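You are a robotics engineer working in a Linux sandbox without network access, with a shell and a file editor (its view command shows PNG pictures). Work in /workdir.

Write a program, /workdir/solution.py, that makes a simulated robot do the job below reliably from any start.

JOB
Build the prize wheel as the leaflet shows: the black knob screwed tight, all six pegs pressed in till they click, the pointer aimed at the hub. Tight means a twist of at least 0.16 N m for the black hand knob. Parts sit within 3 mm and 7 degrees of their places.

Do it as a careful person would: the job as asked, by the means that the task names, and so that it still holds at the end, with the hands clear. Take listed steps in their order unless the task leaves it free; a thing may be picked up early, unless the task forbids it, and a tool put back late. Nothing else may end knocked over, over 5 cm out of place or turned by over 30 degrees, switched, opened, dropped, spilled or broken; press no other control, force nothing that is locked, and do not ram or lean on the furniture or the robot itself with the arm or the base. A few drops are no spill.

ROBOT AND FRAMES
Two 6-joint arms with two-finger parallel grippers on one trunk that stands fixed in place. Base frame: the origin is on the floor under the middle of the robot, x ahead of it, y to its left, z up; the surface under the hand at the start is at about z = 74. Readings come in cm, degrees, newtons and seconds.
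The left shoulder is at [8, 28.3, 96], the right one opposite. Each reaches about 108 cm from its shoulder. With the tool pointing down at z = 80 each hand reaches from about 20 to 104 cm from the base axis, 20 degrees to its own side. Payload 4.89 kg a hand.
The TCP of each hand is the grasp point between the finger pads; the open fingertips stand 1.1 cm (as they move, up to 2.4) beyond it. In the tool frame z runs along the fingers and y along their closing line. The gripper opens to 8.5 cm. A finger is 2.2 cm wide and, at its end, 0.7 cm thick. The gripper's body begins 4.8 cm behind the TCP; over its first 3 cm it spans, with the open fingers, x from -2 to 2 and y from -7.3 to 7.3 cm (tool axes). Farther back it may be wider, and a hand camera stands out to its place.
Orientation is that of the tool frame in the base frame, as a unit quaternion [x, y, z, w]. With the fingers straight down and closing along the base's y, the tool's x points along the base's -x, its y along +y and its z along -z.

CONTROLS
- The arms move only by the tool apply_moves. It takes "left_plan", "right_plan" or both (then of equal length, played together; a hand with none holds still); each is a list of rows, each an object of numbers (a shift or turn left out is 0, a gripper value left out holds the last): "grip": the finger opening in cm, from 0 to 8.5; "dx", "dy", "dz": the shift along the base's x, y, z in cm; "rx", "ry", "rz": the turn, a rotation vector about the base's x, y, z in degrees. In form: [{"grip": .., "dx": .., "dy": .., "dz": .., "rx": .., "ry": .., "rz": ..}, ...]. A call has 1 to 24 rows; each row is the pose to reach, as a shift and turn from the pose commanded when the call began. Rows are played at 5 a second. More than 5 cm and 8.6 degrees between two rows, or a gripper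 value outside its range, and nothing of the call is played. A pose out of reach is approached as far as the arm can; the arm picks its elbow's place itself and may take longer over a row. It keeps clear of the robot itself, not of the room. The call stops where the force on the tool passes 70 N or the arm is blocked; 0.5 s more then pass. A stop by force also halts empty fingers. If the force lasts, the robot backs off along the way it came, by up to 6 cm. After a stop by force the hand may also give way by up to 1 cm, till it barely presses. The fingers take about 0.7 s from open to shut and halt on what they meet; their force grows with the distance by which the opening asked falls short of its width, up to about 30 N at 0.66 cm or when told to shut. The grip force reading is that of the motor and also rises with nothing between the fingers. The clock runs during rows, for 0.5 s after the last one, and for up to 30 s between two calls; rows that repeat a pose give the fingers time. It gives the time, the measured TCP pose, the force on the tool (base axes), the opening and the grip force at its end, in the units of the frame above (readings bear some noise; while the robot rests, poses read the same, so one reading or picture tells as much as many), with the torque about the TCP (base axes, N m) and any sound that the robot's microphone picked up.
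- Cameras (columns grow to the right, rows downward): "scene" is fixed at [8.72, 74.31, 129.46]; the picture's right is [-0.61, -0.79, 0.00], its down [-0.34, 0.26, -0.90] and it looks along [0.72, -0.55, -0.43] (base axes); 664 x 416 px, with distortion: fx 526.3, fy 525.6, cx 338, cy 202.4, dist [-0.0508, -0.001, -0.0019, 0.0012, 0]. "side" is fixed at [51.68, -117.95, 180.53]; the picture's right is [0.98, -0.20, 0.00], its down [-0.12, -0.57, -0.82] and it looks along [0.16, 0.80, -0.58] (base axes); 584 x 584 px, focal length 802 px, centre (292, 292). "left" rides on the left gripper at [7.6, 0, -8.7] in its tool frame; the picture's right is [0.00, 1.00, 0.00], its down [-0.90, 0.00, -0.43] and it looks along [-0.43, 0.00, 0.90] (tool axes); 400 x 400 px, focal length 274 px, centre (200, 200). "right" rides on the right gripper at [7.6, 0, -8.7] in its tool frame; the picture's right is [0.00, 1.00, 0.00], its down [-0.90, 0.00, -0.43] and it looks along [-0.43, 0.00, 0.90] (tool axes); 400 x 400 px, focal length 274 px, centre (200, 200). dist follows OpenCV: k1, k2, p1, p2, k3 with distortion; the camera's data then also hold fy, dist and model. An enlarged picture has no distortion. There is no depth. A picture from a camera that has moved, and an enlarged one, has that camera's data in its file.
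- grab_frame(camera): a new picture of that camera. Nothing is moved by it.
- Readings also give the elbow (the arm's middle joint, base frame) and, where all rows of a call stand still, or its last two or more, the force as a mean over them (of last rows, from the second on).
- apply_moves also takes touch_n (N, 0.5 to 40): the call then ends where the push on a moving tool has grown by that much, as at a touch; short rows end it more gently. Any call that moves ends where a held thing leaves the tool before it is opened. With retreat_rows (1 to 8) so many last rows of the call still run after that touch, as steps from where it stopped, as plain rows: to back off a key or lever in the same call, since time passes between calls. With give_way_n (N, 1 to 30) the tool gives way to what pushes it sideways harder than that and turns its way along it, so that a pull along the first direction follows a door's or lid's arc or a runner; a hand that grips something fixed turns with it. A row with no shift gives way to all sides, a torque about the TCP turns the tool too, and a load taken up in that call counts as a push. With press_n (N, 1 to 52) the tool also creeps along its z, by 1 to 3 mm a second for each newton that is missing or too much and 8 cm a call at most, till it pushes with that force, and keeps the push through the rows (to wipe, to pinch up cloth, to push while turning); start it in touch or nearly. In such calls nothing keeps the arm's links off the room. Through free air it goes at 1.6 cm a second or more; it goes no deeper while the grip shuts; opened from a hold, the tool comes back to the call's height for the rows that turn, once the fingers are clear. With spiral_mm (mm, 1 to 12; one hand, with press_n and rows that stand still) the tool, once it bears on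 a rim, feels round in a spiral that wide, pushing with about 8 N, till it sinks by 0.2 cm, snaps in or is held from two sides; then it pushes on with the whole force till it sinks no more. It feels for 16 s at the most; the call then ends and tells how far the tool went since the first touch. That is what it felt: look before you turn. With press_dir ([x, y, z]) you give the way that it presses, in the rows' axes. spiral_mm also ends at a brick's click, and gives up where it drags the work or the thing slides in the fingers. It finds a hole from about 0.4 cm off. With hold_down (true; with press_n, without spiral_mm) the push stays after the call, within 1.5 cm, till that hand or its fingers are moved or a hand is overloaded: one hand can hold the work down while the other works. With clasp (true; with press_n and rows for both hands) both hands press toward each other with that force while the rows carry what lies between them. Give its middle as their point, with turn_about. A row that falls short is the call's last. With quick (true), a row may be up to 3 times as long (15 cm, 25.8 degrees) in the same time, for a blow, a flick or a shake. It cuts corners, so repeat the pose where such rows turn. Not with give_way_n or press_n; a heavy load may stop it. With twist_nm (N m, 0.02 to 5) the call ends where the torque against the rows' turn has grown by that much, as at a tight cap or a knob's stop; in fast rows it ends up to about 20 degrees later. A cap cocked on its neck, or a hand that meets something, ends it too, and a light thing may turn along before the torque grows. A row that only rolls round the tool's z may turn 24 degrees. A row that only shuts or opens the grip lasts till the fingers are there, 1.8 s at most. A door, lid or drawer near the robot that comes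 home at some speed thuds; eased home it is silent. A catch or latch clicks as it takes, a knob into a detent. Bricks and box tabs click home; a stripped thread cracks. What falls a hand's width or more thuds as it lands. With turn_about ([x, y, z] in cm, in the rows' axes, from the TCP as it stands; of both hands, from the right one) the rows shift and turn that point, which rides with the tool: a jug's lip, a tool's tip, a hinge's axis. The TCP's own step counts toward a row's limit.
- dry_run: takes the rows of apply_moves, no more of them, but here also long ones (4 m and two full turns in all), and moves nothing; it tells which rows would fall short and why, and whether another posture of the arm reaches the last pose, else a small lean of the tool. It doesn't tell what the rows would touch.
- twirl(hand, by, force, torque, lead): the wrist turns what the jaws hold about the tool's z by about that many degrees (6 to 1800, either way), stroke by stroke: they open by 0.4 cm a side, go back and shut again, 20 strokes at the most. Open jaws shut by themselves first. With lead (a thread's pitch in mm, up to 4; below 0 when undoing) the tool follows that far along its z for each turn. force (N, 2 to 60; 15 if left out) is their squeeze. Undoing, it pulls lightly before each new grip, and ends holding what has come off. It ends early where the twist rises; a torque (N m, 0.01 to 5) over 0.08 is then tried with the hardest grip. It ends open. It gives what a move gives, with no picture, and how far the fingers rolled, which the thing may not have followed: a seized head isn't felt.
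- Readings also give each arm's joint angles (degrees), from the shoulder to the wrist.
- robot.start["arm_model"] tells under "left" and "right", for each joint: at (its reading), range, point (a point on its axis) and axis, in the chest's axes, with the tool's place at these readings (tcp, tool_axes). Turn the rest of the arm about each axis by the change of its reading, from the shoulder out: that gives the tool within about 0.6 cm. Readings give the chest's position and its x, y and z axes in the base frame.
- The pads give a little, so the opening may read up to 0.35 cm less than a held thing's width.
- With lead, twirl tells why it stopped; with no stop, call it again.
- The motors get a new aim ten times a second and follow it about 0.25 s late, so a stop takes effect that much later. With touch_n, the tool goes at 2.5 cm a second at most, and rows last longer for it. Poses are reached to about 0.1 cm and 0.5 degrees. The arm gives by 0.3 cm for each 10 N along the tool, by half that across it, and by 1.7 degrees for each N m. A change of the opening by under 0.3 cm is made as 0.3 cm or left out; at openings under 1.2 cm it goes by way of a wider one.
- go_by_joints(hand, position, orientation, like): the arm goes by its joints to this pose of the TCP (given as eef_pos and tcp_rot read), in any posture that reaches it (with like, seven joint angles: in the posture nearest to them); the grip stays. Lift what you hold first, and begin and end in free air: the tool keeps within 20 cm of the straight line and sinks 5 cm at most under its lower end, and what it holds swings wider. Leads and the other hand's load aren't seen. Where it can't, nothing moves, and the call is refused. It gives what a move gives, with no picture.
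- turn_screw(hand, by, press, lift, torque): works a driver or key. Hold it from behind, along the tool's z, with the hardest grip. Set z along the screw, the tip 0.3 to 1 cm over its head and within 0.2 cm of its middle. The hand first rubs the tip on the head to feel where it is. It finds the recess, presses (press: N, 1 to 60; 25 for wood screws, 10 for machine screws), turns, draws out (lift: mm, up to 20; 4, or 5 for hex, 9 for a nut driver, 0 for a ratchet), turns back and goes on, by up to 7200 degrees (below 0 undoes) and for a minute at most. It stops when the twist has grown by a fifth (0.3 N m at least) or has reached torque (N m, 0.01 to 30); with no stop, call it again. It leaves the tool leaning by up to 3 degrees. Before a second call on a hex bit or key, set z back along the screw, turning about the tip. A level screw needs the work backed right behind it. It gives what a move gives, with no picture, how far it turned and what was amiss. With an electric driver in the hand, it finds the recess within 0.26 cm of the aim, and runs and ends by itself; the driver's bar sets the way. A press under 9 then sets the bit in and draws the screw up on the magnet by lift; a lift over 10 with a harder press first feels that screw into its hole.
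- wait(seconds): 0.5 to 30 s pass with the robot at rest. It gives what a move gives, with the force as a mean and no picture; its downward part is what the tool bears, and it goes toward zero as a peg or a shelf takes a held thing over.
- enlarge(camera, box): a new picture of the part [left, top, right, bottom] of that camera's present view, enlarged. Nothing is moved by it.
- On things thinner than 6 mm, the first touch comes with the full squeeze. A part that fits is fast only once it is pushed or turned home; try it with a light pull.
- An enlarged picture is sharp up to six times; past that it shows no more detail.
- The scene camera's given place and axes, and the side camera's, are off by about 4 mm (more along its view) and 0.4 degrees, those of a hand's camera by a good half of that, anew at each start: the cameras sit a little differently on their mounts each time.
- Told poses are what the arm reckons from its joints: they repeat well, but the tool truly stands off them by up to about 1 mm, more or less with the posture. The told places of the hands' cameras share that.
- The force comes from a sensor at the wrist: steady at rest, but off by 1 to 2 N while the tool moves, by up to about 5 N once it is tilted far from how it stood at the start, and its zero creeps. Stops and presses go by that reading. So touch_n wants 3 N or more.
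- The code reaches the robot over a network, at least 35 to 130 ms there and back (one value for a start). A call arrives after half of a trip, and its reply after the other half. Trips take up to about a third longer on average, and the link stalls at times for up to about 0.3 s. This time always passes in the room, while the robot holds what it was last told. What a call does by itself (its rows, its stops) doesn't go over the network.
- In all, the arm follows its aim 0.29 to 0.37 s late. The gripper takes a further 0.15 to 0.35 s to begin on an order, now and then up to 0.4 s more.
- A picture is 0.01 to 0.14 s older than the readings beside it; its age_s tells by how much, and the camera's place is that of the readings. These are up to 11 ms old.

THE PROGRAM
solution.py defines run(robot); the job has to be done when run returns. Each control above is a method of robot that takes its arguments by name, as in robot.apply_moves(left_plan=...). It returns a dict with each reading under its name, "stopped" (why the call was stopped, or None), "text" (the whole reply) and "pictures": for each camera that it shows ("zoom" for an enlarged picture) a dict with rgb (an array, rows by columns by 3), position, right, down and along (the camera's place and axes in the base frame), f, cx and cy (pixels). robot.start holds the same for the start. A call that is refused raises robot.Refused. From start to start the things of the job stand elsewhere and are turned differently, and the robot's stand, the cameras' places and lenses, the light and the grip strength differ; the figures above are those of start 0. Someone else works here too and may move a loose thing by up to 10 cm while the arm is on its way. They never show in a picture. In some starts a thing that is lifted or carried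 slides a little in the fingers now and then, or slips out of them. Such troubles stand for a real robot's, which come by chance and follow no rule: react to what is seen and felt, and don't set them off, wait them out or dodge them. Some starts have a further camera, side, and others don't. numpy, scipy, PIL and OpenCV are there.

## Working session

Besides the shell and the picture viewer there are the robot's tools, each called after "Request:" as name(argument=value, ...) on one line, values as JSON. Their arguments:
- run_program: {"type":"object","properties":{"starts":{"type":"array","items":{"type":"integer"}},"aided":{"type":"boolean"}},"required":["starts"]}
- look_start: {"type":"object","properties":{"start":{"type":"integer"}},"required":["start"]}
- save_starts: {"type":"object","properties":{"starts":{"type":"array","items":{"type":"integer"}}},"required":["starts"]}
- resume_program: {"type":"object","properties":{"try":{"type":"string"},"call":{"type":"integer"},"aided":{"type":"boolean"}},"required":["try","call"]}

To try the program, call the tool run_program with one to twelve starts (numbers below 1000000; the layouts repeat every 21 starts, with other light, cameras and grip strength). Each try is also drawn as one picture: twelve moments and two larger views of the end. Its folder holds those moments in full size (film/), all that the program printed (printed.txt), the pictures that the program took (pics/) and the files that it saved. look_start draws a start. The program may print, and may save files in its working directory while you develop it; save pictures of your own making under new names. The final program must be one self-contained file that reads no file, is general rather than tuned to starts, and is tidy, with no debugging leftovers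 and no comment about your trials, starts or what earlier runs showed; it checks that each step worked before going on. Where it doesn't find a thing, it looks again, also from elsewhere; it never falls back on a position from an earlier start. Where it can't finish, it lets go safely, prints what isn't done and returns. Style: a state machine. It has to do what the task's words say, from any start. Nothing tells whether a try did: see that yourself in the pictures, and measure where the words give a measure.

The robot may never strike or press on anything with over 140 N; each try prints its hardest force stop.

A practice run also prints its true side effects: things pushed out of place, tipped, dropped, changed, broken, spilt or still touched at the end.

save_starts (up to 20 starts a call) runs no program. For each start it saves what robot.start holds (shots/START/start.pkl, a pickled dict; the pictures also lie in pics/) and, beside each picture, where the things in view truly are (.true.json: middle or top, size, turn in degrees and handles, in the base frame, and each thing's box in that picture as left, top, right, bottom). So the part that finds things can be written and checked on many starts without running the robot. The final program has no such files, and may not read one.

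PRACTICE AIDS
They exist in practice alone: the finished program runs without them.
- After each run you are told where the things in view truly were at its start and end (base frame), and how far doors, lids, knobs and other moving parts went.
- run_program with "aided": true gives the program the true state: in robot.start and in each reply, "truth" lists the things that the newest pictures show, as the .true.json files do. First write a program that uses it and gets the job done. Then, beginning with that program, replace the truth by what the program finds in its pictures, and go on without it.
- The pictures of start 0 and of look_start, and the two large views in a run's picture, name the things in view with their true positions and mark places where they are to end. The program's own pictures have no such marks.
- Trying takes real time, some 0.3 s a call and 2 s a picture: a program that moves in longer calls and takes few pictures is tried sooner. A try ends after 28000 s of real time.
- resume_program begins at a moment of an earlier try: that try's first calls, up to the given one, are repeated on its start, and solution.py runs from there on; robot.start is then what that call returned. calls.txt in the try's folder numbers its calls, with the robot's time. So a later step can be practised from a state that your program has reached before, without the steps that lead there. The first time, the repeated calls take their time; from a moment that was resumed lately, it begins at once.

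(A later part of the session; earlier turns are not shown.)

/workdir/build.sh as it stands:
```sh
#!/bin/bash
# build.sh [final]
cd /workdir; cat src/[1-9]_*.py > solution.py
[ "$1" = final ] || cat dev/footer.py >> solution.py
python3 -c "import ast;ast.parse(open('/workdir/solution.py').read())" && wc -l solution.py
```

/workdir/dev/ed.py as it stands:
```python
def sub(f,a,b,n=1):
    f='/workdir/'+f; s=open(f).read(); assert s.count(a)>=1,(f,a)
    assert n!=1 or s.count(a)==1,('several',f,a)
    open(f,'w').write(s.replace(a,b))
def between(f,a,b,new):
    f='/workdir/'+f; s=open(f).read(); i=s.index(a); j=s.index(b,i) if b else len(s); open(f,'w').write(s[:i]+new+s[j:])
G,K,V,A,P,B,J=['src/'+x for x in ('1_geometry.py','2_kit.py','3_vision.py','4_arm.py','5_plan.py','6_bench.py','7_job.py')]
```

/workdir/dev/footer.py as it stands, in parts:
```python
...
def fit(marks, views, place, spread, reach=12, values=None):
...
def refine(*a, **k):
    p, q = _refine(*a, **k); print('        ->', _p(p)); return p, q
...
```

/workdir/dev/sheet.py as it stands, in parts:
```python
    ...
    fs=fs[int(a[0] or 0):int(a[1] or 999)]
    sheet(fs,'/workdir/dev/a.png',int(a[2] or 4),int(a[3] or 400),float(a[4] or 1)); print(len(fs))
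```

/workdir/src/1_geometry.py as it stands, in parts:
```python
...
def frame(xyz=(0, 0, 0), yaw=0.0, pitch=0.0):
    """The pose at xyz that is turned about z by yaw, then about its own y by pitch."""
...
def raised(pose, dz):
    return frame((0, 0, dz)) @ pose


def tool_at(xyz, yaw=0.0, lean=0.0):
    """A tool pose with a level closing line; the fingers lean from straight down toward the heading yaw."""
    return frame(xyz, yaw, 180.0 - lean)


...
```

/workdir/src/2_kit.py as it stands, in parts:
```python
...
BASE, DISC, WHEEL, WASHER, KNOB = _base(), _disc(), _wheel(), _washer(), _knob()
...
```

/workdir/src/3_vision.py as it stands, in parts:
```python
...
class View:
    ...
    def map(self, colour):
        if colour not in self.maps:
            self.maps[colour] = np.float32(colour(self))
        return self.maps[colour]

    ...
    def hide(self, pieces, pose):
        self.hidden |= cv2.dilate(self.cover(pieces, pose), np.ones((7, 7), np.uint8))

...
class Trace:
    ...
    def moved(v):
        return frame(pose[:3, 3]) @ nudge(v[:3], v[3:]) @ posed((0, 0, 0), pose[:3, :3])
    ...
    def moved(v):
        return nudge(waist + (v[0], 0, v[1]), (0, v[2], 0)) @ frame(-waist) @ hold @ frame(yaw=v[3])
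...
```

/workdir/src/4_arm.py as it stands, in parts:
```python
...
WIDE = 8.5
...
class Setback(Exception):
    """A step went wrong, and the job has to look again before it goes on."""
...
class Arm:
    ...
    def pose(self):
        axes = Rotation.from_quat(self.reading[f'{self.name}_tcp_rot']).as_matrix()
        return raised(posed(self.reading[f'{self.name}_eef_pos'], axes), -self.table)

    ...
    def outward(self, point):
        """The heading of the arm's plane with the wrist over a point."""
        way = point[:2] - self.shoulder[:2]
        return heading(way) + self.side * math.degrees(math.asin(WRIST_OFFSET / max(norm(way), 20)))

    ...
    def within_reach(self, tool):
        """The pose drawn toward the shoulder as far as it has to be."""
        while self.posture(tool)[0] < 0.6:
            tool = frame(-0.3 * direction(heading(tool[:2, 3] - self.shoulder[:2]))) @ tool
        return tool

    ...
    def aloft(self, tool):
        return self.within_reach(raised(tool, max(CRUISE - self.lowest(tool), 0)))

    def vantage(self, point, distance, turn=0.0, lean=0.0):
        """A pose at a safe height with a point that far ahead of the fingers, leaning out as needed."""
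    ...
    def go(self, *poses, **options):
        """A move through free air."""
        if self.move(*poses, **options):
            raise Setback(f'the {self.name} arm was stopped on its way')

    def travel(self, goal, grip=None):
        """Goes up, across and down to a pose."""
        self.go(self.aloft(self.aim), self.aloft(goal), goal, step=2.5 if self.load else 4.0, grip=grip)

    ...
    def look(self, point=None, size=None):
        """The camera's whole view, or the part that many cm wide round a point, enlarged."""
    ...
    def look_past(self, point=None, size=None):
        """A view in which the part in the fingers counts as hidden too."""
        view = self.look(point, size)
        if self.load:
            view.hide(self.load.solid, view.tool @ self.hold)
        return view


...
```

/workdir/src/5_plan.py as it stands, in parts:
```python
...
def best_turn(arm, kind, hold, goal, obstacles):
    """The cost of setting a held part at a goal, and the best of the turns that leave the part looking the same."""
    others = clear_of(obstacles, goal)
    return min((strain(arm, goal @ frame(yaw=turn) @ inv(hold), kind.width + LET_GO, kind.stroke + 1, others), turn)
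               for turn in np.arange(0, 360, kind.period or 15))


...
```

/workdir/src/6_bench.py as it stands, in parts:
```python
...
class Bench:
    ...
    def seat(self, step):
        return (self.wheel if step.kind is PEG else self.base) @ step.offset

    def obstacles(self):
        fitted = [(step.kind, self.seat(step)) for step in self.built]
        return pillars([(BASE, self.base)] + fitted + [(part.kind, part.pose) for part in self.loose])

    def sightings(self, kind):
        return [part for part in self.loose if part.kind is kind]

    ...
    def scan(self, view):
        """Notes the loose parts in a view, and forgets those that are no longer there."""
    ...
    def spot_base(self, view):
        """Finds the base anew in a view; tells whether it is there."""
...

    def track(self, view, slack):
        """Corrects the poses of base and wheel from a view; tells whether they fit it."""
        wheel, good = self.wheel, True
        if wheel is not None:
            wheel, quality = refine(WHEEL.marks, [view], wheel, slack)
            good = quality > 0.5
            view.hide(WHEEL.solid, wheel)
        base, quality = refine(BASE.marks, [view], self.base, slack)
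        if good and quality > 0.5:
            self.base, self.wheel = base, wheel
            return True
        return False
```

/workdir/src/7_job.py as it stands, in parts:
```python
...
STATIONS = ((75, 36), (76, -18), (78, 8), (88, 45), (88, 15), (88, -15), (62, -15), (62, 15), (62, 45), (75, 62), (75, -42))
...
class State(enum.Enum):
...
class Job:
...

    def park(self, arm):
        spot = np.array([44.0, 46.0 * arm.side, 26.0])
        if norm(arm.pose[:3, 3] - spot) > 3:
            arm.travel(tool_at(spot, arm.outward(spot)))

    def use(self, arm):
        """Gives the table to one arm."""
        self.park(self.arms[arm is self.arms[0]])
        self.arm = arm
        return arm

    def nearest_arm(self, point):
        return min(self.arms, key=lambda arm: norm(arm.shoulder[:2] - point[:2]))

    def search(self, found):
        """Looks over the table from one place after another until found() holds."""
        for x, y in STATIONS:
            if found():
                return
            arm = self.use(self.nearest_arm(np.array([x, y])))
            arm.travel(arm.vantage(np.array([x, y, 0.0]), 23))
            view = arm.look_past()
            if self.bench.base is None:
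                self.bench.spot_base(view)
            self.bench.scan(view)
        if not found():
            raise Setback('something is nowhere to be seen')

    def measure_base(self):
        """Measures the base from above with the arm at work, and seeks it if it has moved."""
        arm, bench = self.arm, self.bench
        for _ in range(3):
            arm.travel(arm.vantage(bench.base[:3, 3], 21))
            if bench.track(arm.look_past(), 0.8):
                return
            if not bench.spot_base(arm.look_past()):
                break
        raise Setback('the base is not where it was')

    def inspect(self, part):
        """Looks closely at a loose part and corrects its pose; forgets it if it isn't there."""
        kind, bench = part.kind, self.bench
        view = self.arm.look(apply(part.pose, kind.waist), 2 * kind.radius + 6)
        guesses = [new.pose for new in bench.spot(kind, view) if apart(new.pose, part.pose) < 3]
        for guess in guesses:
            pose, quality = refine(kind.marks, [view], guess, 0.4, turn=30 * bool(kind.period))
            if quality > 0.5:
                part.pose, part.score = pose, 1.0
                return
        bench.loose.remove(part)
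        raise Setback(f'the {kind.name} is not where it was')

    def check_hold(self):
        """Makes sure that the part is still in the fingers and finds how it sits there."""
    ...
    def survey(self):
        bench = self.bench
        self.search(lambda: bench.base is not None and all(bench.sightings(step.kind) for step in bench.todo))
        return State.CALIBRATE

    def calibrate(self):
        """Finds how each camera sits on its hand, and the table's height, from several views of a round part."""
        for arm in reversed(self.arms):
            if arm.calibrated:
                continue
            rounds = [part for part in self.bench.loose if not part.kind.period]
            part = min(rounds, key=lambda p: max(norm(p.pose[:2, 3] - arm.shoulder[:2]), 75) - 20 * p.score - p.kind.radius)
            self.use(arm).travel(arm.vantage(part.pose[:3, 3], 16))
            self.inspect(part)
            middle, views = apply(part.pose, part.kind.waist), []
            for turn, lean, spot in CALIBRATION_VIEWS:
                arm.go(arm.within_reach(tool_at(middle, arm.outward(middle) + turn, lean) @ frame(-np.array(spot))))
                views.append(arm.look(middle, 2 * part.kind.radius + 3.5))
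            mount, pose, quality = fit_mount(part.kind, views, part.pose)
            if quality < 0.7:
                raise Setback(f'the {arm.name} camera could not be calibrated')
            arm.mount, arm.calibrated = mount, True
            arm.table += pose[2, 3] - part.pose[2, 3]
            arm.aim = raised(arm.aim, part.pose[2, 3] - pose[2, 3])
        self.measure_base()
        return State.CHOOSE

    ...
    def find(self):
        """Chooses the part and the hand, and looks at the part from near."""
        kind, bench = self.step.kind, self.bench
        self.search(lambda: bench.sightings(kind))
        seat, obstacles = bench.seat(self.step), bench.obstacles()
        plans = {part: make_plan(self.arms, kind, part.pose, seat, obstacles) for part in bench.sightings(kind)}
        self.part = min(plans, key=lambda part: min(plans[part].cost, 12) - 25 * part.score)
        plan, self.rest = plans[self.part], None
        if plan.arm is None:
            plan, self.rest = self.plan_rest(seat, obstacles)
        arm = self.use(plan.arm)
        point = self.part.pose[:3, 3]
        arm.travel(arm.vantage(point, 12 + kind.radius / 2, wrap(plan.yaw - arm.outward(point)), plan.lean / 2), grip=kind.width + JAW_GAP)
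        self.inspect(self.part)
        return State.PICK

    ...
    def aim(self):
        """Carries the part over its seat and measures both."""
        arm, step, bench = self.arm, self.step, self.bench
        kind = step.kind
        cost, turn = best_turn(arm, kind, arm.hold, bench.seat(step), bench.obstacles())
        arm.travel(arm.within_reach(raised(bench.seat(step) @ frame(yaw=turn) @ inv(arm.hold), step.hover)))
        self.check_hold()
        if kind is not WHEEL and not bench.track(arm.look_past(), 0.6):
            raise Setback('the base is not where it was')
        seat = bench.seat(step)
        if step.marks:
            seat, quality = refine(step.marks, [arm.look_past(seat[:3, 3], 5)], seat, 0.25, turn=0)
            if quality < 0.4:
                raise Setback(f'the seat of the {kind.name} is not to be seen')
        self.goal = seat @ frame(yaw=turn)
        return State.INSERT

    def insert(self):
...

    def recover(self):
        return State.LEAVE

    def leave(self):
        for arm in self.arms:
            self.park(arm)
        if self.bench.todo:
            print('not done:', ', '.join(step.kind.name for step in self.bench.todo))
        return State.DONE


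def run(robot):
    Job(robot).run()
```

```bash
cd /workdir; python3 - <<'E'
import sys; sys.path.insert(0,'/workdir/dev')
from ed import *
between(B,'    def track(',None,'''    def track(self, views, slack):
        """Corrects the poses of base and wheel from views; tells whether they fit."""
        wheel, good = self.wheel, True
        if wheel is not None:
            wheel, quality = refine(WHEEL.marks, views, wheel, slack)
            good = quality > 0.5
            for view in views:
                view.hide(WHEEL.solid, wheel)
        base, quality = refine(BASE.marks, views, self.base, slack)
        if good and quality > 0.5:
            self.base, self.wheel = base, wheel
            return True
        return False


''')
between(J,'    def park(','    def inspect(','''    def park(self, arm):
        """Takes an arm out of the way; a load stays over the table, where it came from."""
        if arm.load:
            arm.travel(arm.aloft(frame((*(self.part.pose - arm.aim @ arm.hold)[:2, 3], 0)) @ arm.aim))
            return
        spot = np.array([44.0, 46.0 * arm.side, 26.0])
        if norm(arm.pose[:3, 3] - spot) > 3:
            arm.travel(tool_at(spot, arm.outward(spot)))

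    def other(self, arm):
        return self.arms[arm is self.arms[0]]

    def use(self, arm):
        """Gives the table to one arm."""
        self.park(self.other(arm))
        self.arm = arm
        return arm

    def stations(self):
        """Views of the table from one place after another."""
        for point in np.c_[STATIONS, np.zeros(len(STATIONS))]:
            free = [arm for arm in self.arms if arm.load is None]
            arm = self.use(min(free, key=lambda arm: norm(arm.shoulder - point)))
            arm.travel(arm.vantage(point, 23))
            yield arm.look()

    def search(self, found, what):
        """Looks over the table until found() holds."""
        views = self.stations()
        while not found():
            view = next(views, None)
            if view is None:
                raise Setback(f'{what} is nowhere to be seen')
            if self.bench.base is None:
                self.bench.spot_base(view)
            self.bench.scan(view)

    def measure_base(self):
        """Measures the base from above, and seeks it if it has moved. A held wheel blocks its hand's view."""
        bench, worker = self.bench, self.arm
        try:
            for _ in range(3):
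                arm = self.use(self.other(worker) if worker.load is WHEEL else worker)
                arm.travel(arm.vantage(bench.base[:3, 3], 21))
                if bench.track([arm.look_past()], 0.8):
                    return
                if not bench.spot_base(arm.look_past()) and not any(map(bench.spot_base, self.stations())):
                    break
            raise Setback('the base is nowhere to be seen')
        finally:
            self.arm = worker

''')
sub(J,"all(bench.sightings(step.kind) for step in bench.todo))","all(bench.sightings(step.kind) for step in bench.todo), 'a part')")
sub(J,"self.search(lambda: bench.sightings(kind))","self.search(lambda: bench.sightings(kind), f'the {kind.name}')")
between(J,"        cost, turn = best_turn(arm, kind, arm.hold, bench.seat","        seat = bench.seat(step)\n",'''        self.use(arm)
        cost, turn = best_turn(arm, kind, arm.hold, bench.seat(step), bench.obstacles())
        hover = raised(bench.seat(step) @ frame(yaw=turn) @ inv(arm.hold), step.hover)
        views = []
        for aside in (5, -5) if kind is WHEEL else (0,):
            (arm.go if views else arm.travel)(arm.within_reach(hover @ frame((0, aside, 0))))
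            views.append(arm.look_past())
        self.check_hold()
        if not bench.track(views, 0.6):
            raise Setback('the base is not where it was')
''')
between(J,'    def recover(','    def leave(','''    def recover(self):
        """Backs off and looks again at what may have changed."""
        arm, bench = self.arm, self.bench
        if not all(a.calibrated for a in self.arms):
            bench.base, bench.loose = None, []
            return State.SURVEY
        arm.go(arm.aloft(arm.aim), step=1.0)
        if arm.load and abs(arm.opening - arm.load.width) > 0.4:
            arm.load = None
        if arm.load:
            self.measure_base()
            return State.AIM if self.rest is None else State.SET_DOWN
        arm.travel(arm.vantage(arm.aim[:3, 3] * (1, 1, 0), 23), grip=WIDE)
        bench.scan(arm.look())
        self.measure_base()
        return State.CHOOSE

''')
E
./build.sh
```

```text
1312 solution.py
```

Request:
run_program(starts=[7])

```text
start 7: the program ran to its end; ended at 721 s after 362 calls; force stops 0; side effects: none; picture: runs/010_start7/film.png
truly, at the start (base frame, cm): walnut wheel base middle [80.5, -1.0, 77.6], turned -96.0 degrees; white bearing disc middle [74.6, 37.6, 74.4], turned -179.0 degrees; rainbow wheel middle [91.2, 30.7, 75.4], turned -140.0 degrees; thick brass washer middle [88.5, -26.5, 76.3], turned -90.0 degrees; square pointer post middle [88.5, -16.3, 77.3], turned -90.0 degrees; red pointer middle [88.1, -21.5, 76.6], turned 0.0 degrees; white wheel peg middle [71.2, -18.4, 76.2], turned -90.0 degrees; white wheel peg middle [75.8, -18.4, 76.2], turned -90.0 degrees; white wheel peg middle [71.2, -23.0, 76.2], turned -90.0 degrees; white wheel peg middle [75.8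, -23.0, 76.2], turned -90.0 degrees; white wheel peg middle [71.2, -27.6, 76.2], turned -90.0 degrees; white wheel peg middle [75.8, -27.6, 76.2], turned -90.0 degrees; black hand knob middle [65.0, -5.4, 75.3], turned -46.0 degrees
truly, at the end (base frame, cm): walnut wheel base middle [80.2, -0.8, 77.6], turned -105.0 degrees; rainbow wheel middle [80.7, 1.0, 78.2], turned -104.0 degrees; thick brass washer middle [80.7, 1.0, 79.8], turned -134.0 degrees; square pointer post middle [77.8, -9.8, 77.2], turned -16.0 degrees; red pointer middle [77.9, -9.4, 79.1], turned -106.0 degrees; white wheel peg middle [86.0, -4.2, 78.4], turned -90.0 degrees; white wheel peg middle [73.6, -1.0, 78.4], turned -89.0 degrees; white wheel peg middle [78.9, -6.1, 78.4], turned -76.0 degrees; white wheel peg middle [75.4, 6.2, 78.4], turned -30.0 degrees; white wheel peg middle [82.6, 8.2, 78.4], turned -59.0 degrees; white wheel peg middle [87.8, 3.0, 78.4], turned -60.0 degrees; black hand knob middle [80.7, 1.0, 81.5], turned -38.0 degrees; gold ball finial middle [68.5, 52.0, 75.1], turned -90.0 degrees; gold ball finial middle [68.5, 57.5, 75.1], turned -90.0 degrees; orange candy cup middle [77.5, 55.0, 75.7], turned -90.0 degrees
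11]
        -> [80.63 0.97 2.80 y-102.1 t0.0]
      fit v342 walnut q0.97 [ 0.03  0.13 -0.   -0.    0.   -0.05]
        -> [80.69 0.98 -0.00 y-105.1 t0.0]
== choose post  cpu 34
== find pointer  cpu 34
   #343 t692 r  [88.49 -21.53 15.45 y-0.1 l0.0] F[0.  0.3 0. ] T[-0.02, 0.02, 0.04] o3.36  
      fit v344 scarlet q0.99 [-0.    0.   -0.    0.    0.    0.08]
        -> [88.54 -21.53 2.05 y0.1 t0.0]
== pick pointer  cpu 34
   #345 t694 r  [89.02 -21.54 7.46 y-0.1 l0.0] F[-0.4  0.6  0.4] T[-0.09, -0.04, 0.06] o3.36  
      fit v346 scarlet q0.98 [ 0.   -0.   -0.    0.    0.    0.06]
        -> [88.56 -21.53 2.05 y0.1 t0.0]
   #347 t696 r  [89.02 -21.55 5.89 y-0.1 l0.0] F[ 0.  -0.3  0.4] T[0.05, 0.03, 0.06] o3.36  
   #348 t697 r {'touch_n': 8} [89.05 -21.56 4.50 y-0.1 l0.0] F[0.5 0.  0. ] T[0.03, 0.07, 0.06] o3.36  
   #349 t698 r  [89.05 -21.56 4.51 y-0.1 l0.0] F[ 0.3 -0.5  0. ] T[0.1, 0.04, 0.05] o2.20  
      fit v350 scarlet q1.00 [-0.02  0.05  0.49 -0.  ]
   #351 t700 r  [89.05 -21.57 5.30 y-0.1 l0.0] F[-0.2 -0.2 -0.6] T[0.03, -0.01, 0.04] o2.20  
== aim pointer  cpu 34
   #352 t704 r  [77.68 -10.36 13.03 y-105.4 l-0.2] F[ 0.  -0.4 -0.7] T[0.05, 0.02, 0.04] o2.20  
      fit v354 scarlet q1.00 [-0.04  0.11 -0.62 -0.  ]
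      fit v353 painted q0.69 [ 0.07 -0.01  0.   -0.    0.   -0.05]
        -> [80.71 0.96 2.80 y-102.2 t0.0]
      fit v353 walnut q0.97 [ 0.04  0.06  0.    0.   -0.    0.14]
        -> [80.73 1.04 -0.00 y-105.0 t0.0]
      fit v355 beech q0.80 [-0.02 -0.07 -0.    0.   -0.   -0.  ]
        -> [77.80 -9.86 4.60 y-105.0 t0.0]
== insert pointer  cpu 35
   #356 t707 r  [77.65 -10.32 8.64 y-105.4 l-0.1] F[-0.8  0.2  0.3] T[-0.03, -0.06, 0.05] o2.20  
   #357 t709 r {'touch_n': 6} [77.67 -10.34 7.03 y-105.4 l-0.1] F[-0.7  0.2  0.1] T[-0.01, -0.08, 0.06] o2.20  
GAP -0.02871759984712785
   #358 t710 r  [77.67 -10.34 7.03 y-105.4 l-0.1] F[-0.1 -0.1  0.5] T[0.03, 0.0, 0.05] o2.81  
   #359 t712 r  [77.69 -10.33 8.30 y-105.4 l-0.1] F[0.  0.7 0.1] T[-0.07, 0.01, 0.05] o2.81  
== check pointer  cpu 35
   #360 t716 r  [80.71 1.04 20.97 y20.8 l0.1] F[ 0.  -0.7  0. ] T[0.13, 0.01, 0.02] o2.75  
      fit v361 painted q0.56 [-0.08  0.03  0.    0.   -0.   -0.19]
        -> [80.63 0.99 2.80 y-102.4 t0.0]
      fit v361 walnut q0.88 [-0.04 -0.04 -0.    0.    0.   -0.2 ]
        -> [80.69 0.99 -0.00 y-105.2 t0.0]
== choose pointer  cpu 35
== leave pointer  cpu 35
   #362 t721 r  [43.98 -46.01 26.02 y-26.6 l0.0] F[-0.9  0.4  0.3] T[-0.05, -0.1, 0.02] o2.81
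```

```bash
cd /workdir; f=runs/010_start7/printed.txt; n=$(grep -n "== find wheel" $f | head -1 | cut -d: -f1); sed -n "$n,\$p" $f | cut -c1-520 | head -200
```

```text
== find wheel  cpu 4
   #61 t86 l  [91.23 30.72 16.43 y-15.3 l0.0] F[-0.1  0.4 -0.3] T[-0.06, -0.02, 0.0] o4.52  
      fit v62 painted q0.95 [ 0.05 -0.15  0.   -0.   -0.    0.98]
        -> [91.20 30.82 0.00 y-139.9 t0.0]
== pick wheel  cpu 4
   #63 t88 l  [91.20 30.81 7.10 y-15.3 l0.1] F[0.  0.2 0.7] T[-0.06, 0.0, 0.0] o4.52  
      fit v64 painted q0.94 [-0.1  -0.11 -0.   -0.   -0.   -0.38]
        -> [91.24 30.75 -0.00 y-139.8 t0.0]
   #65 t90 l  [91.24 30.70 5.60 y-15.3 l0.1] F[-0.5  0.2 -0.1] T[-0.04, -0.09, 0.01] o4.52  
   #66 t92 l {'touch_n': 8} [91.22 30.70 3.47 y-15.3 l0.1] F[-0.5 -0.1  0.5] T[0.01, -0.07, 0.02] o4.52  
   #67 t94 l  [91.21 30.71 3.47 y-15.1 l0.0] F[-0.8 -0.4  1.3] T[0.13, -0.01, 0.03] o3.36  
      fit v68 painted q0.96 [ 0.01  0.06 -0.09  0.11]
   #69 t95 l  [91.22 30.71 4.24 y-15.1 l0.0] F[-0.4  0.  -1.6] T[-0.03, -0.03, -0.01] o3.36  
== aim wheel  cpu 4
   #70 t100 l  [78.28 5.33 13.31 y28.4 l0.0] F[ 0.   0.2 -1.5] T[-0.05, -0.02, 0.0] o3.36  
   #72 t101 l  [83.08 -3.47 13.30 y28.4 l0.0] F[-0.4  0.4 -1.7] T[-0.07, -0.06, 0.0] o3.36  
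      fit v74 painted q0.93 [0.01 0.06 0.08 0.11]
      fit v71 walnut q0.97 [ 0.03 -0.05 -0.   -0.   -0.    0.24]
        -> [80.75 0.88 -0.00 y-96.1 t0.0]
== insert wheel  cpu 4
   #75 t104 l  [80.74 0.92 11.07 y28.8 l0.0] F[ 0.  -0.2 -1.9] T[0.03, -0.01, 0.02] o3.36  
   #76 t108 l {'touch_n': 6} [80.73 0.92 6.28 y28.8 l0.0] F[ 0.  -0.4 -0.5] T[0.01, 0.0, 0.02] o3.36  
   #77 t109 l {'touch_n': 6} [80.73 0.92 6.28 y28.8 l0.0] F[-0.1  0.1 -0.4] T[-0.04, 0.0, 0.02] o3.36  
GAP 0.010093032431154114
   #78 t111 l  [80.73 0.92 6.28 y28.8 l0.0] F[ 0.1 -0.1  0.6] T[0.0, 0.02, 0.02] o3.92  
   #79 t112 l  [80.74 0.92 9.31 y28.8 l-0.0] F[ 0.1 -0.2 -1.1] T[0.03, 0.0, 0.0] o3.92  
== check wheel  cpu 4
   #80 t115 l  [80.75 0.85 21.03 y-19.9 l0.1] F[-0.1 -0.4 -0.8] T[0.03, -0.01, -0.01] o3.92  
      fit v81 painted q0.94 [-0.08  0.06  0.   -0.   -0.    0.06]
        -> [80.67 0.94 2.80 y-96.0 t0.0]
      fit v81 walnut q0.99 [-0.01  0.04 -0.    0.    0.   -0.24]
        -> [80.74 0.92 -0.00 y-96.3 t0.0]
== choose wheel  cpu 4
== find washer  cpu 4
   #82 t119 l  [43.99 45.98 26.01 y26.2 l-0.1] F[-0.1 -0.1 -0.4] T[0.01, -0.02, 0.01] o3.92  
   #83 t123 r  [88.30 -26.18 14.72 y60.1 l-0.1] F[-0.2 -0.6  0. ] T[0.05, -0.02, 0.02] o4.00  
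      fit v84 brass q0.62 [-0.02 -0.04 -0.   -0.    0.   -0.  ]
        -> [88.52 -26.52 2.05 y-0.0 t0.0]
== pick washer  cpu 5
   #85 t125 r  [88.53 -26.56 6.86 y60.0 l-0.1] F[-0.3 -0.6  0. ] T[0.08, -0.04, 0.01] o4.00  
      fit v86 brass q0.90 [-0. -0. -0. -0.  0.  0.]
        -> [88.54 -26.49 2.05 y0.0 t0.0]
   #87 t126 r  [88.51 -26.46 5.38 y60.0 l-0.1] F[-0.3  0.1  0.2] T[-0.03, -0.01, 0.04] o4.00  
   #88 t127 r {'touch_n': 8} [88.51 -26.48 4.44 y60.0 l-0.1] F[-0.5  0.1  0.3] T[-0.04, -0.03, 0.03] o4.00  
   #89 t129 r  [88.52 -26.48 4.44 y60.0 l-0.1] F[-0.4 -0.2  0.7] T[0.0, -0.02, 0.02] o2.81  
      fit v90 brass q0.93 [-0.08  0.15 -1.1   0.  ]
   #91 t130 r  [88.52 -26.46 5.20 y60.0 l-0.1] F[-0.4 -0.3 -0.6] T[0.02, -0.04, 0.0] o2.81  
== aim washer  cpu 5
   #92 t134 r  [80.74 0.91 11.95 y23.8 l-0.1] F[-0.7 -0.2 -0.3] T[0.0, -0.1, 0.02] o2.81  
      fit v94 brass q0.86 [-0.05  0.12 -0.14 -0.  ]
      fit v93 painted q0.90 [ 0.03 -0.08  0.    0.   -0.    0.03]
        -> [80.70 0.86 2.80 y-96.0 t0.0]
      fit v93 walnut q0.96 [-0.03 -0.07 -0.   -0.    0.   -0.09]
        -> [80.71 0.85 -0.00 y-96.4 t0.0]
== insert washer  cpu 5
   #95 t136 r  [80.71 0.78 9.99 y23.8 l-0.1] F[-0.4  0.  -0.6] T[-0.01, -0.06, 0.04] o2.81  
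   #96 t139 r {'touch_n': 6} [80.74 0.89 7.97 y23.8 l-0.1] F[ 0.  -0.2 -0.7] T[0.02, -0.06, 0.03] o2.81  
GAP -0.02003290373949529
   #97 t140 r  [80.74 0.89 7.98 y23.8 l-0.1] F[-0.2 -0.4 -0.4] T[0.03, -0.03, 0.03] o3.36  
   #98 t141 r  [80.75 0.88 8.73 y23.8 l-0.1] F[-0.8 -1.1  0.1] T[0.14, -0.11, -0.01] o3.36  
== check washer  cpu 5
   #99 t143 r  [80.73 0.88 21.04 y21.1 l0.2] F[ 0.1 -0.8 -0.7] T[0.1, 0.01, 0.01] o3.36  
      fit v100 painted q0.83 [-0.06 -0.01  0.    0.   -0.   -0.19]
        -> [80.65 0.85 2.80 y-96.2 t0.0]
      fit v100 walnut q0.97 [-0.02 -0.02  0.   -0.    0.    0.09]
        -> [80.70 0.83 -0.00 y-96.3 t0.0]
== choose washer  cpu 5
== find knob  cpu 5
   #101 t147 r  [43.95 -45.98 25.99 y-26.5 l0.1] F[-0.4  0.3 -0.9] T[-0.06, -0.04, -0.02] o3.36  
   #102 t151 l  [65.08 -5.29 12.91 y-19.9 l-0.0] F[ 0.1  0.3 -0.7] T[-0.06, 0.03, 0.0] o4.73  
      fit v103 black q1.00 [ 0.   -0.   -0.    0.    0.    3.98]
        -> [65.01 -5.42 -0.00 y14.0 t0.0]
== pick knob  cpu 5
   #104 t153 l  [65.01 -5.45 6.86 y-16.3 l0.1] F[-0.2 -0.4  0.2] T[0.06, -0.03, 0.01] o4.73  
      fit v105 black q0.93 [ 0.14 -0.13 -0.    0.   -0.    4.11]
        -> [65.04 -5.42 -0.00 y14.1 t0.0]
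   #106 t154 l  [64.99 -5.45 5.39 y-15.7 l0.1] F[-0.2  0.2  0.4] T[-0.05, -0.03, 0.01] o4.73  
   #107 t156 l {'touch_n': 8} [64.99 -5.44 3.24 y-15.7 l0.1] F[-0.3 -0.2  0.3] T[0.02, -0.06, 0.0] o4.73  
   #108 t158 l  [64.99 -5.44 3.24 y-15.7 l0.1] F[-0.2 -0.5  0.4] T[0.06, -0.06, 0.0] o3.51  
      fit v109 black q0.86 [ 0.02 -0.01 -0.53 -0.  ]
   #110 t160 l  [64.99 -5.44 4.04 y-15.7 l0.1] F[-0.1 -0.3 -1.3] T[0.03, -0.02, -0.03] o3.51  
== aim knob  cpu 6
   #111 t163 l  [80.66 0.78 13.99 y-6.2 l0.3] F[-0.8 -0.2 -0.4] T[0.02, -0.13, 0.0] o3.51  
      fit v113 black q0.88 [-0.04  0.08 -0.9   0.  ]
      fit v112 painted q0.89 [ 0.08  0.05  0.   -0.   -0.   -0.09]
        -> [80.73 0.90 2.80 y-96.3 t0.0]
      fit v112 walnut q1.00 [ 0.07  0.06 -0.    0.   -0.    0.01]
        -> [80.76 0.89 -0.00 y-96.3 t0.0]
      fit v114 brass q0.99 [-0.06  0.01 -0.    0.    0.    0.  ]
        -> [80.70 0.89 6.20 y-96.3 t0.0]
== insert knob  cpu 6
   #115 t165 l  [80.58 0.90 10.86 y-6.1 l0.3] F[ 0.2  0.1 -0.1] T[-0.05, 0.02, 0.0] o3.51  
   #116 t167 l {'touch_n': 6} [80.66 0.94 10.18 y-6.1 l0.2] F[0.3 0.2 0. ] T[-0.06, 0.02, 0.0] o3.51 STOP stopped in row 6 (left hand): the force on the tool changed by as much as was asked; the commanded pose now lies on the row's line, as far along as the tool got 
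GAP 0.7400635726341172
== tighten knob  cpu 6
   #117 t235 l {'hand': 'left', 'by': 1800, 'force': 20, 'torque': 0.25, 'lead': 1.25} [80.76 0.98 10.05 y-166.0 l0.0] F[ 0.4 -0.6 -0.5] T[0.08, 0.06, 0.0] o5.16  ['fingers rolled: 1060.0', 'strokes: 7']
GAP 0.6099165644120355
   #118 t302 l {'hand': 'left', 'by': 1800, 'force': 20, 'torque': 0.25, 'lead': 1.25} [80.71 1.01 9.88 y-165.4 l0.0] F[-0.3 -0.1 -0.9] T[0.0, -0.04, -0.01] o5.16  ['fingers rolled: 900.0', 'strokes: 6']
GAP 0.43987048439390186
   #119 t338 l {'hand': 'left', 'by': 1800, 'force': 20, 'torque': 0.25, 'lead': 1.25} [80.70 1.04 9.87 y-8.6 l0.2] F[-0.9  0.1 -0.8] T[-0.02, -0.13, -0.01] o5.16 STOP the twist at the wrist rose to the torque asked for ['fingers rolled: 191.0', 'strokes: 4', 'stopped: the twist at the wrist rose to the torque asked for']
GAP 0.43007491508468476
   #120 t340 l  [80.70 1.05 9.87 y-8.6 l0.2] F[-0.9  0.4 -0.7] T[-0.05, -0.14, -0.01] o4.09  
   #121 t342 l  [80.69 1.04 12.76 y-8.6 l0.2] F[-0.5  0.  -0.7] T[0.0, -0.08, -0.01] o4.09  
== check knob  cpu 6
   #122 t343 l  [80.76 0.91 20.98 y-19.9 l-0.2] F[-1.4  0.  -0.5] T[-0.03, -0.21, -0.01] o4.09  
      fit v123 painted q0.61 [-0.07  0.16  0.   -0.   -0.   -0.49]
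        -> [80.66 1.06 2.80 y-96.8 t0.0]
      fit v123 walnut q1.00 [-0.04  0.15 -0.    0.   -0.   -8.84]
        -> [80.72 1.04 -0.00 y-105.2 t0.0]
== choose knob  cpu 6
== find peg  cpu 6
   #124 t349 l  [44.00 45.97 26.01 y26.3 l-0.1] F[-0.1 -0.4 -0.8] T[0.05, -0.04, -0.02] o4.09  
   #125 t352 r  [71.15 -18.10 13.85 y14.8 l-0.0] F[-0.9 -0.3 -0.4] T[0.02, -0.12, 0.02] o2.49  
      fit v126 white q1.00 [ 0.01 -0.   -0.    0.   -0.    0.  ]
        -> [71.20 -18.42 1.55 y0.0 t0.0]
== pick peg  cpu 8
   #127 t354 r  [71.16 -18.42 8.15 y0.3 l-0.0] F[ 0.4  0.3 -0.3] T[-0.04, 0.08, 0.01] o2.49  
      fit v128 white q1.00 [ 0.01  0.   -0.   -0.   -0.   -0.  ]
        -> [71.23 -18.41 1.55 y-0.0 t0.0]
   #129 t355 r  [71.18 -18.42 6.66 y0.3 l-0.0] F[-0.7 -0.1  0.4] T[0.04, -0.08, 0.03] o2.49  
   #130 t357 r {'touch_n': 8} [71.18 -18.44 4.37 y0.3 l-0.0] F[-0.3 -0.5  0. ] T[0.06, -0.03, 0.01] o2.49  
   #131 t359 r  [71.18 -18.45 4.37 y-0.2 l-0.2] F[-0.4  0.5  0.2] T[-0.06, -0.05, 0.01] o1.28  
      fit v132 white q0.29 [-0.04  0.03  0.57 -0.  ]
   #133 t361 r  [71.21 -18.41 6.04 y-0.2 l-0.2] F[-0.4 -0.6 -0.3] T[0.09, -0.04, 0.0] o1.28  
== aim peg  cpu 8
   #134 t365 r  [86.53 -3.38 10.63 y8.0 l-0.3] F[-0.4  0.3  0.3] T[-0.02, -0.06, 0.04] o1.28  
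      fit v136 white q0.66 [-0.1   0.12  1.11 -0.  ]
      fit v135 painted q0.67 [ 0.14 -0.09  0.    0.   -0.   -7.34]
        -> [80.80 0.97 2.80 y-104.1 t0.0]
      fit v135 walnut q1.00 [-0.1  -0.09 -0.    0.   -0.    0.27]
        -> [80.62 0.95 -0.00 y-104.9 t0.0]
      fit v137 dark q1.00 [-0.05  0.04  0.    0.   -0.    0.  ]
        -> [86.07 -4.14 3.80 y-104.1 t0.0]
== insert peg  cpu 8
   #138 t367 r  [85.97 -4.17 8.00 y0.8 l0.0] F[-0.1 -0.5  0.1] T[0.08, 0.02, 0.02] o1.28  
   #139 t369 r {'touch_n': 6} [85.98 -4.12 7.04 y0.8 l0.0] F[-0.2 -0.2  0.9] T[0.06, -0.03, 0.0] o1.28 STOP stopped in row 7 (right hand): the force on the tool changed by as much as was asked; the commanded pose now lies on the row's line, as far along as the tool got 
GAP 0.4201205534896051
   #140 t371 r {'press_n': 10} [86.03 -4.08 6.80 y0.8 l0.3] F[-0.6  2.   9.8] T[-0.04, 0.01, 0.01] o1.28  
GAP 0.1805827881976052
   #141 t374 r {'press_n': 15} [86.01 -4.06 6.34 y0.8 l0.3] F[-1.5  2.  14.4] T[-0.03, -0.07, 0.0] o1.28  ['heard: snap']
GAP -0.27941721180238854
   #142 t375 r  [85.99 -4.07 6.29 y0.8 l0.2] F[-0.4 -0.2  0.5] T[0.04, -0.07, 0.02] o1.97  
   #143 t377 r  [85.99 -4.13 8.00 y0.8 l-0.2] F[-0.9 -0.4 -0.1] T[0.04, -0.12, 0.0] o1.97  
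== check peg  cpu 8
   #144 t379 r  [80.66 0.87 20.94 y21.0 l-0.1] F[-0.8 -0.2  0.2] T[0.02, -0.12, 0.03] o1.97  
      fit v145 painted q0.80 [-0.23  0.01  0.    0.   -0.    0.54]
        -> [80.58 0.98 2.80 y-103.6 t0.0]
      fit v145 walnut q0.97 [ 0.06  0.02 -0.   -0.    0.   -0.27]
        -> [80.68 0.97 -0.00 y-105.2 t0.0]
== choose peg  cpu 8
== find peg  cpu 8
   #146 t384 r  [43.95 -46.02 25.89 y-26.3 l0.0] F[-0.5 -0.1 -0.3] T[0.02, -0.05, 0.03] o1.97  
   #147 t389 l  [74.29 -17.38 13.82 y-29.9 l7.5] F[-0.9  0.7 -0.9] T[-0.13, -0.13, -0.02] o2.49  
find: the peg is not where it was
== recover peg  cpu 10
   #149 t390 l  [74.32 -17.36 13.79 y-29.9 l7.5] F[-1.   0.6 -0.8] T[-0.11, -0.13, 0.0] o2.49  
   #150 t392 l  [72.61 -16.24 22.90 y-32.6 l4.8] F[-0.9  0.9 -0.5] T[-0.16, -0.11, -0.03] o8.47  
   #152 t394 l  [80.70 0.97 20.99 y-20.0 l0.0] F[-1.1  0.2 -0.7] T[-0.04, -0.15, -0.01] o8.47  
      fit v153 painted q0.82 [ 0.02  0.1   0.   -0.   -0.    0.16]
        -> [80.60 1.08 2.80 y-103.4 t0.0]
      fit v153 walnut q1.00 [ 0.03  0.08 -0.    0.   -0.   -0.01]
        -> [80.71 1.05 -0.00 y-105.2 t0.0]
== choose peg  cpu 10
== find peg  cpu 10
   #154 t397 l  [70.09 -21.91 13.74 y-45.1 l7.3] F[-0.6  0.7 -0.1] T[-0.12, -0.07, -0.01] o2.49  
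find: the peg is not where it was
== recover peg  cpu 11
   #156 t398 l  [70.10 -21.90 13.75 y-45.0 l7.4] F[-1.1  0.8 -0.3] T[-0.14, -0.13, 0.0] o2.49  
   #157 t400 l  [68.45 -20.69 22.88 y-36.7 l5.0] F[-0.9  0.5 -0.9] T[-0.09, -0.13, -0.01] o8.53  
   #159 t403 l  [80.75 1.02 21.03 y-19.9 l0.0] F[-1.4 -0.2  0.1] T[0.0, -0.19, -0.01] o8.53  
      fit v160 painted q0.83 [ 0.03  0.01  0.   -0.   -0.   -0.  ]
        -> [80.63 1.09 2.80 y-103.4 t0.0]
      fit v160 walnut q1.00 [ 0.04  0.01 -0.    0.   -0.    0.03]
        -> [80.75 1.06 -0.00 y-105.2 t0.0]
== choose peg  cpu 11
== find peg  cpu 11
   #161 t408 l  [44.01 45.97 25.99 y26.2 l-0.1] F[-0.5  0.2 -0.6] T[-0.06, -0.06, -0.01] o8.53  
   #162 t411 r  [75.52 -27.81 13.83 y-0.1 l2.4] F[-0.6  0.1  0.2] T[-0.01, -0.1, 0.04] o2.55  
      fit v163 white q1.00 [-0.01 -0.   -0.   -0.   -0.   -0.  ]
        -> [75.80 -27.63 1.55 y-0.0 t0.0]
== pick peg  cpu 12
   #164 t412 r  [75.61 -27.68 8.20 y-0.1 l5.0] F[-0.6 -0.2  1.1] T[0.02, -0.03, 0.03] o2.55  
      fit v165 white q1.00 [-0.  0. -0. -0. -0.  0.]
        -> [75.80 -27.65 1.55 y0.0 t0.0]
   #166 t414 r  [75.61 -27.67 6.68 y-0.1 l5.0] F[0.3 0.1 0.4] T[-0.01, 0.07, 0.02] o2.55  
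   #167 t416 r {'touch_n': 8} [75.61 -27.67 4.41 y-0.1 l5.0] F[ 0.  -0.3  1. ] T[0.04, 0.01, 0.01] o2.55  
   #168 t417 r  [75.61 -27.67 4.41 y-0.1 l5.0] F[ 0.3 -0.3  0.6] T[0.04, 0.04, 0.0] o1.28  
      fit v169 white q0.41 [-0.07 -0.02  0.19  0.  ]
   #170 t420 r  [75.60 -27.67 6.07 y-0.1 l5.0] F[-0.1  0.   0.2] T[0.0, 0.01, 0.0] o1.28  
== aim peg  cpu 12
   #171 t424 r  [87.55 3.07 10.65 y31.6 l4.9] F[-0.8  0.3 -0.1] T[-0.02, -0.09, 0.02] o1.28  
      fit v173 white q0.74 [-0.38  0.39  8.16 -0.  ]
      fit v172 painted q0.68 [ 0.08 -0.06  0.    0.    0.   -0.32]
        -> [80.71 1.03 2.80 y-103.7 t0.0]
      fit v172 walnut q1.00 [-0.11 -0.12  0.   -0.   -0.   -0.06]
        -> [80.65 0.94 -0.00 y-105.2 t0.0]
      fit v174 dark q1.00 [-0.05 -0.01  0.    0.   -0.    0.  ]
        -> [87.77 3.10 3.80 y-103.7 t0.0]
== insert peg  cpu 12
   #175 t426 r  [87.57 2.96 7.97 y31.1 l4.9] F[-0.2  0.   0.4] T[0.02, 0.0, 0.03] o1.28  
```

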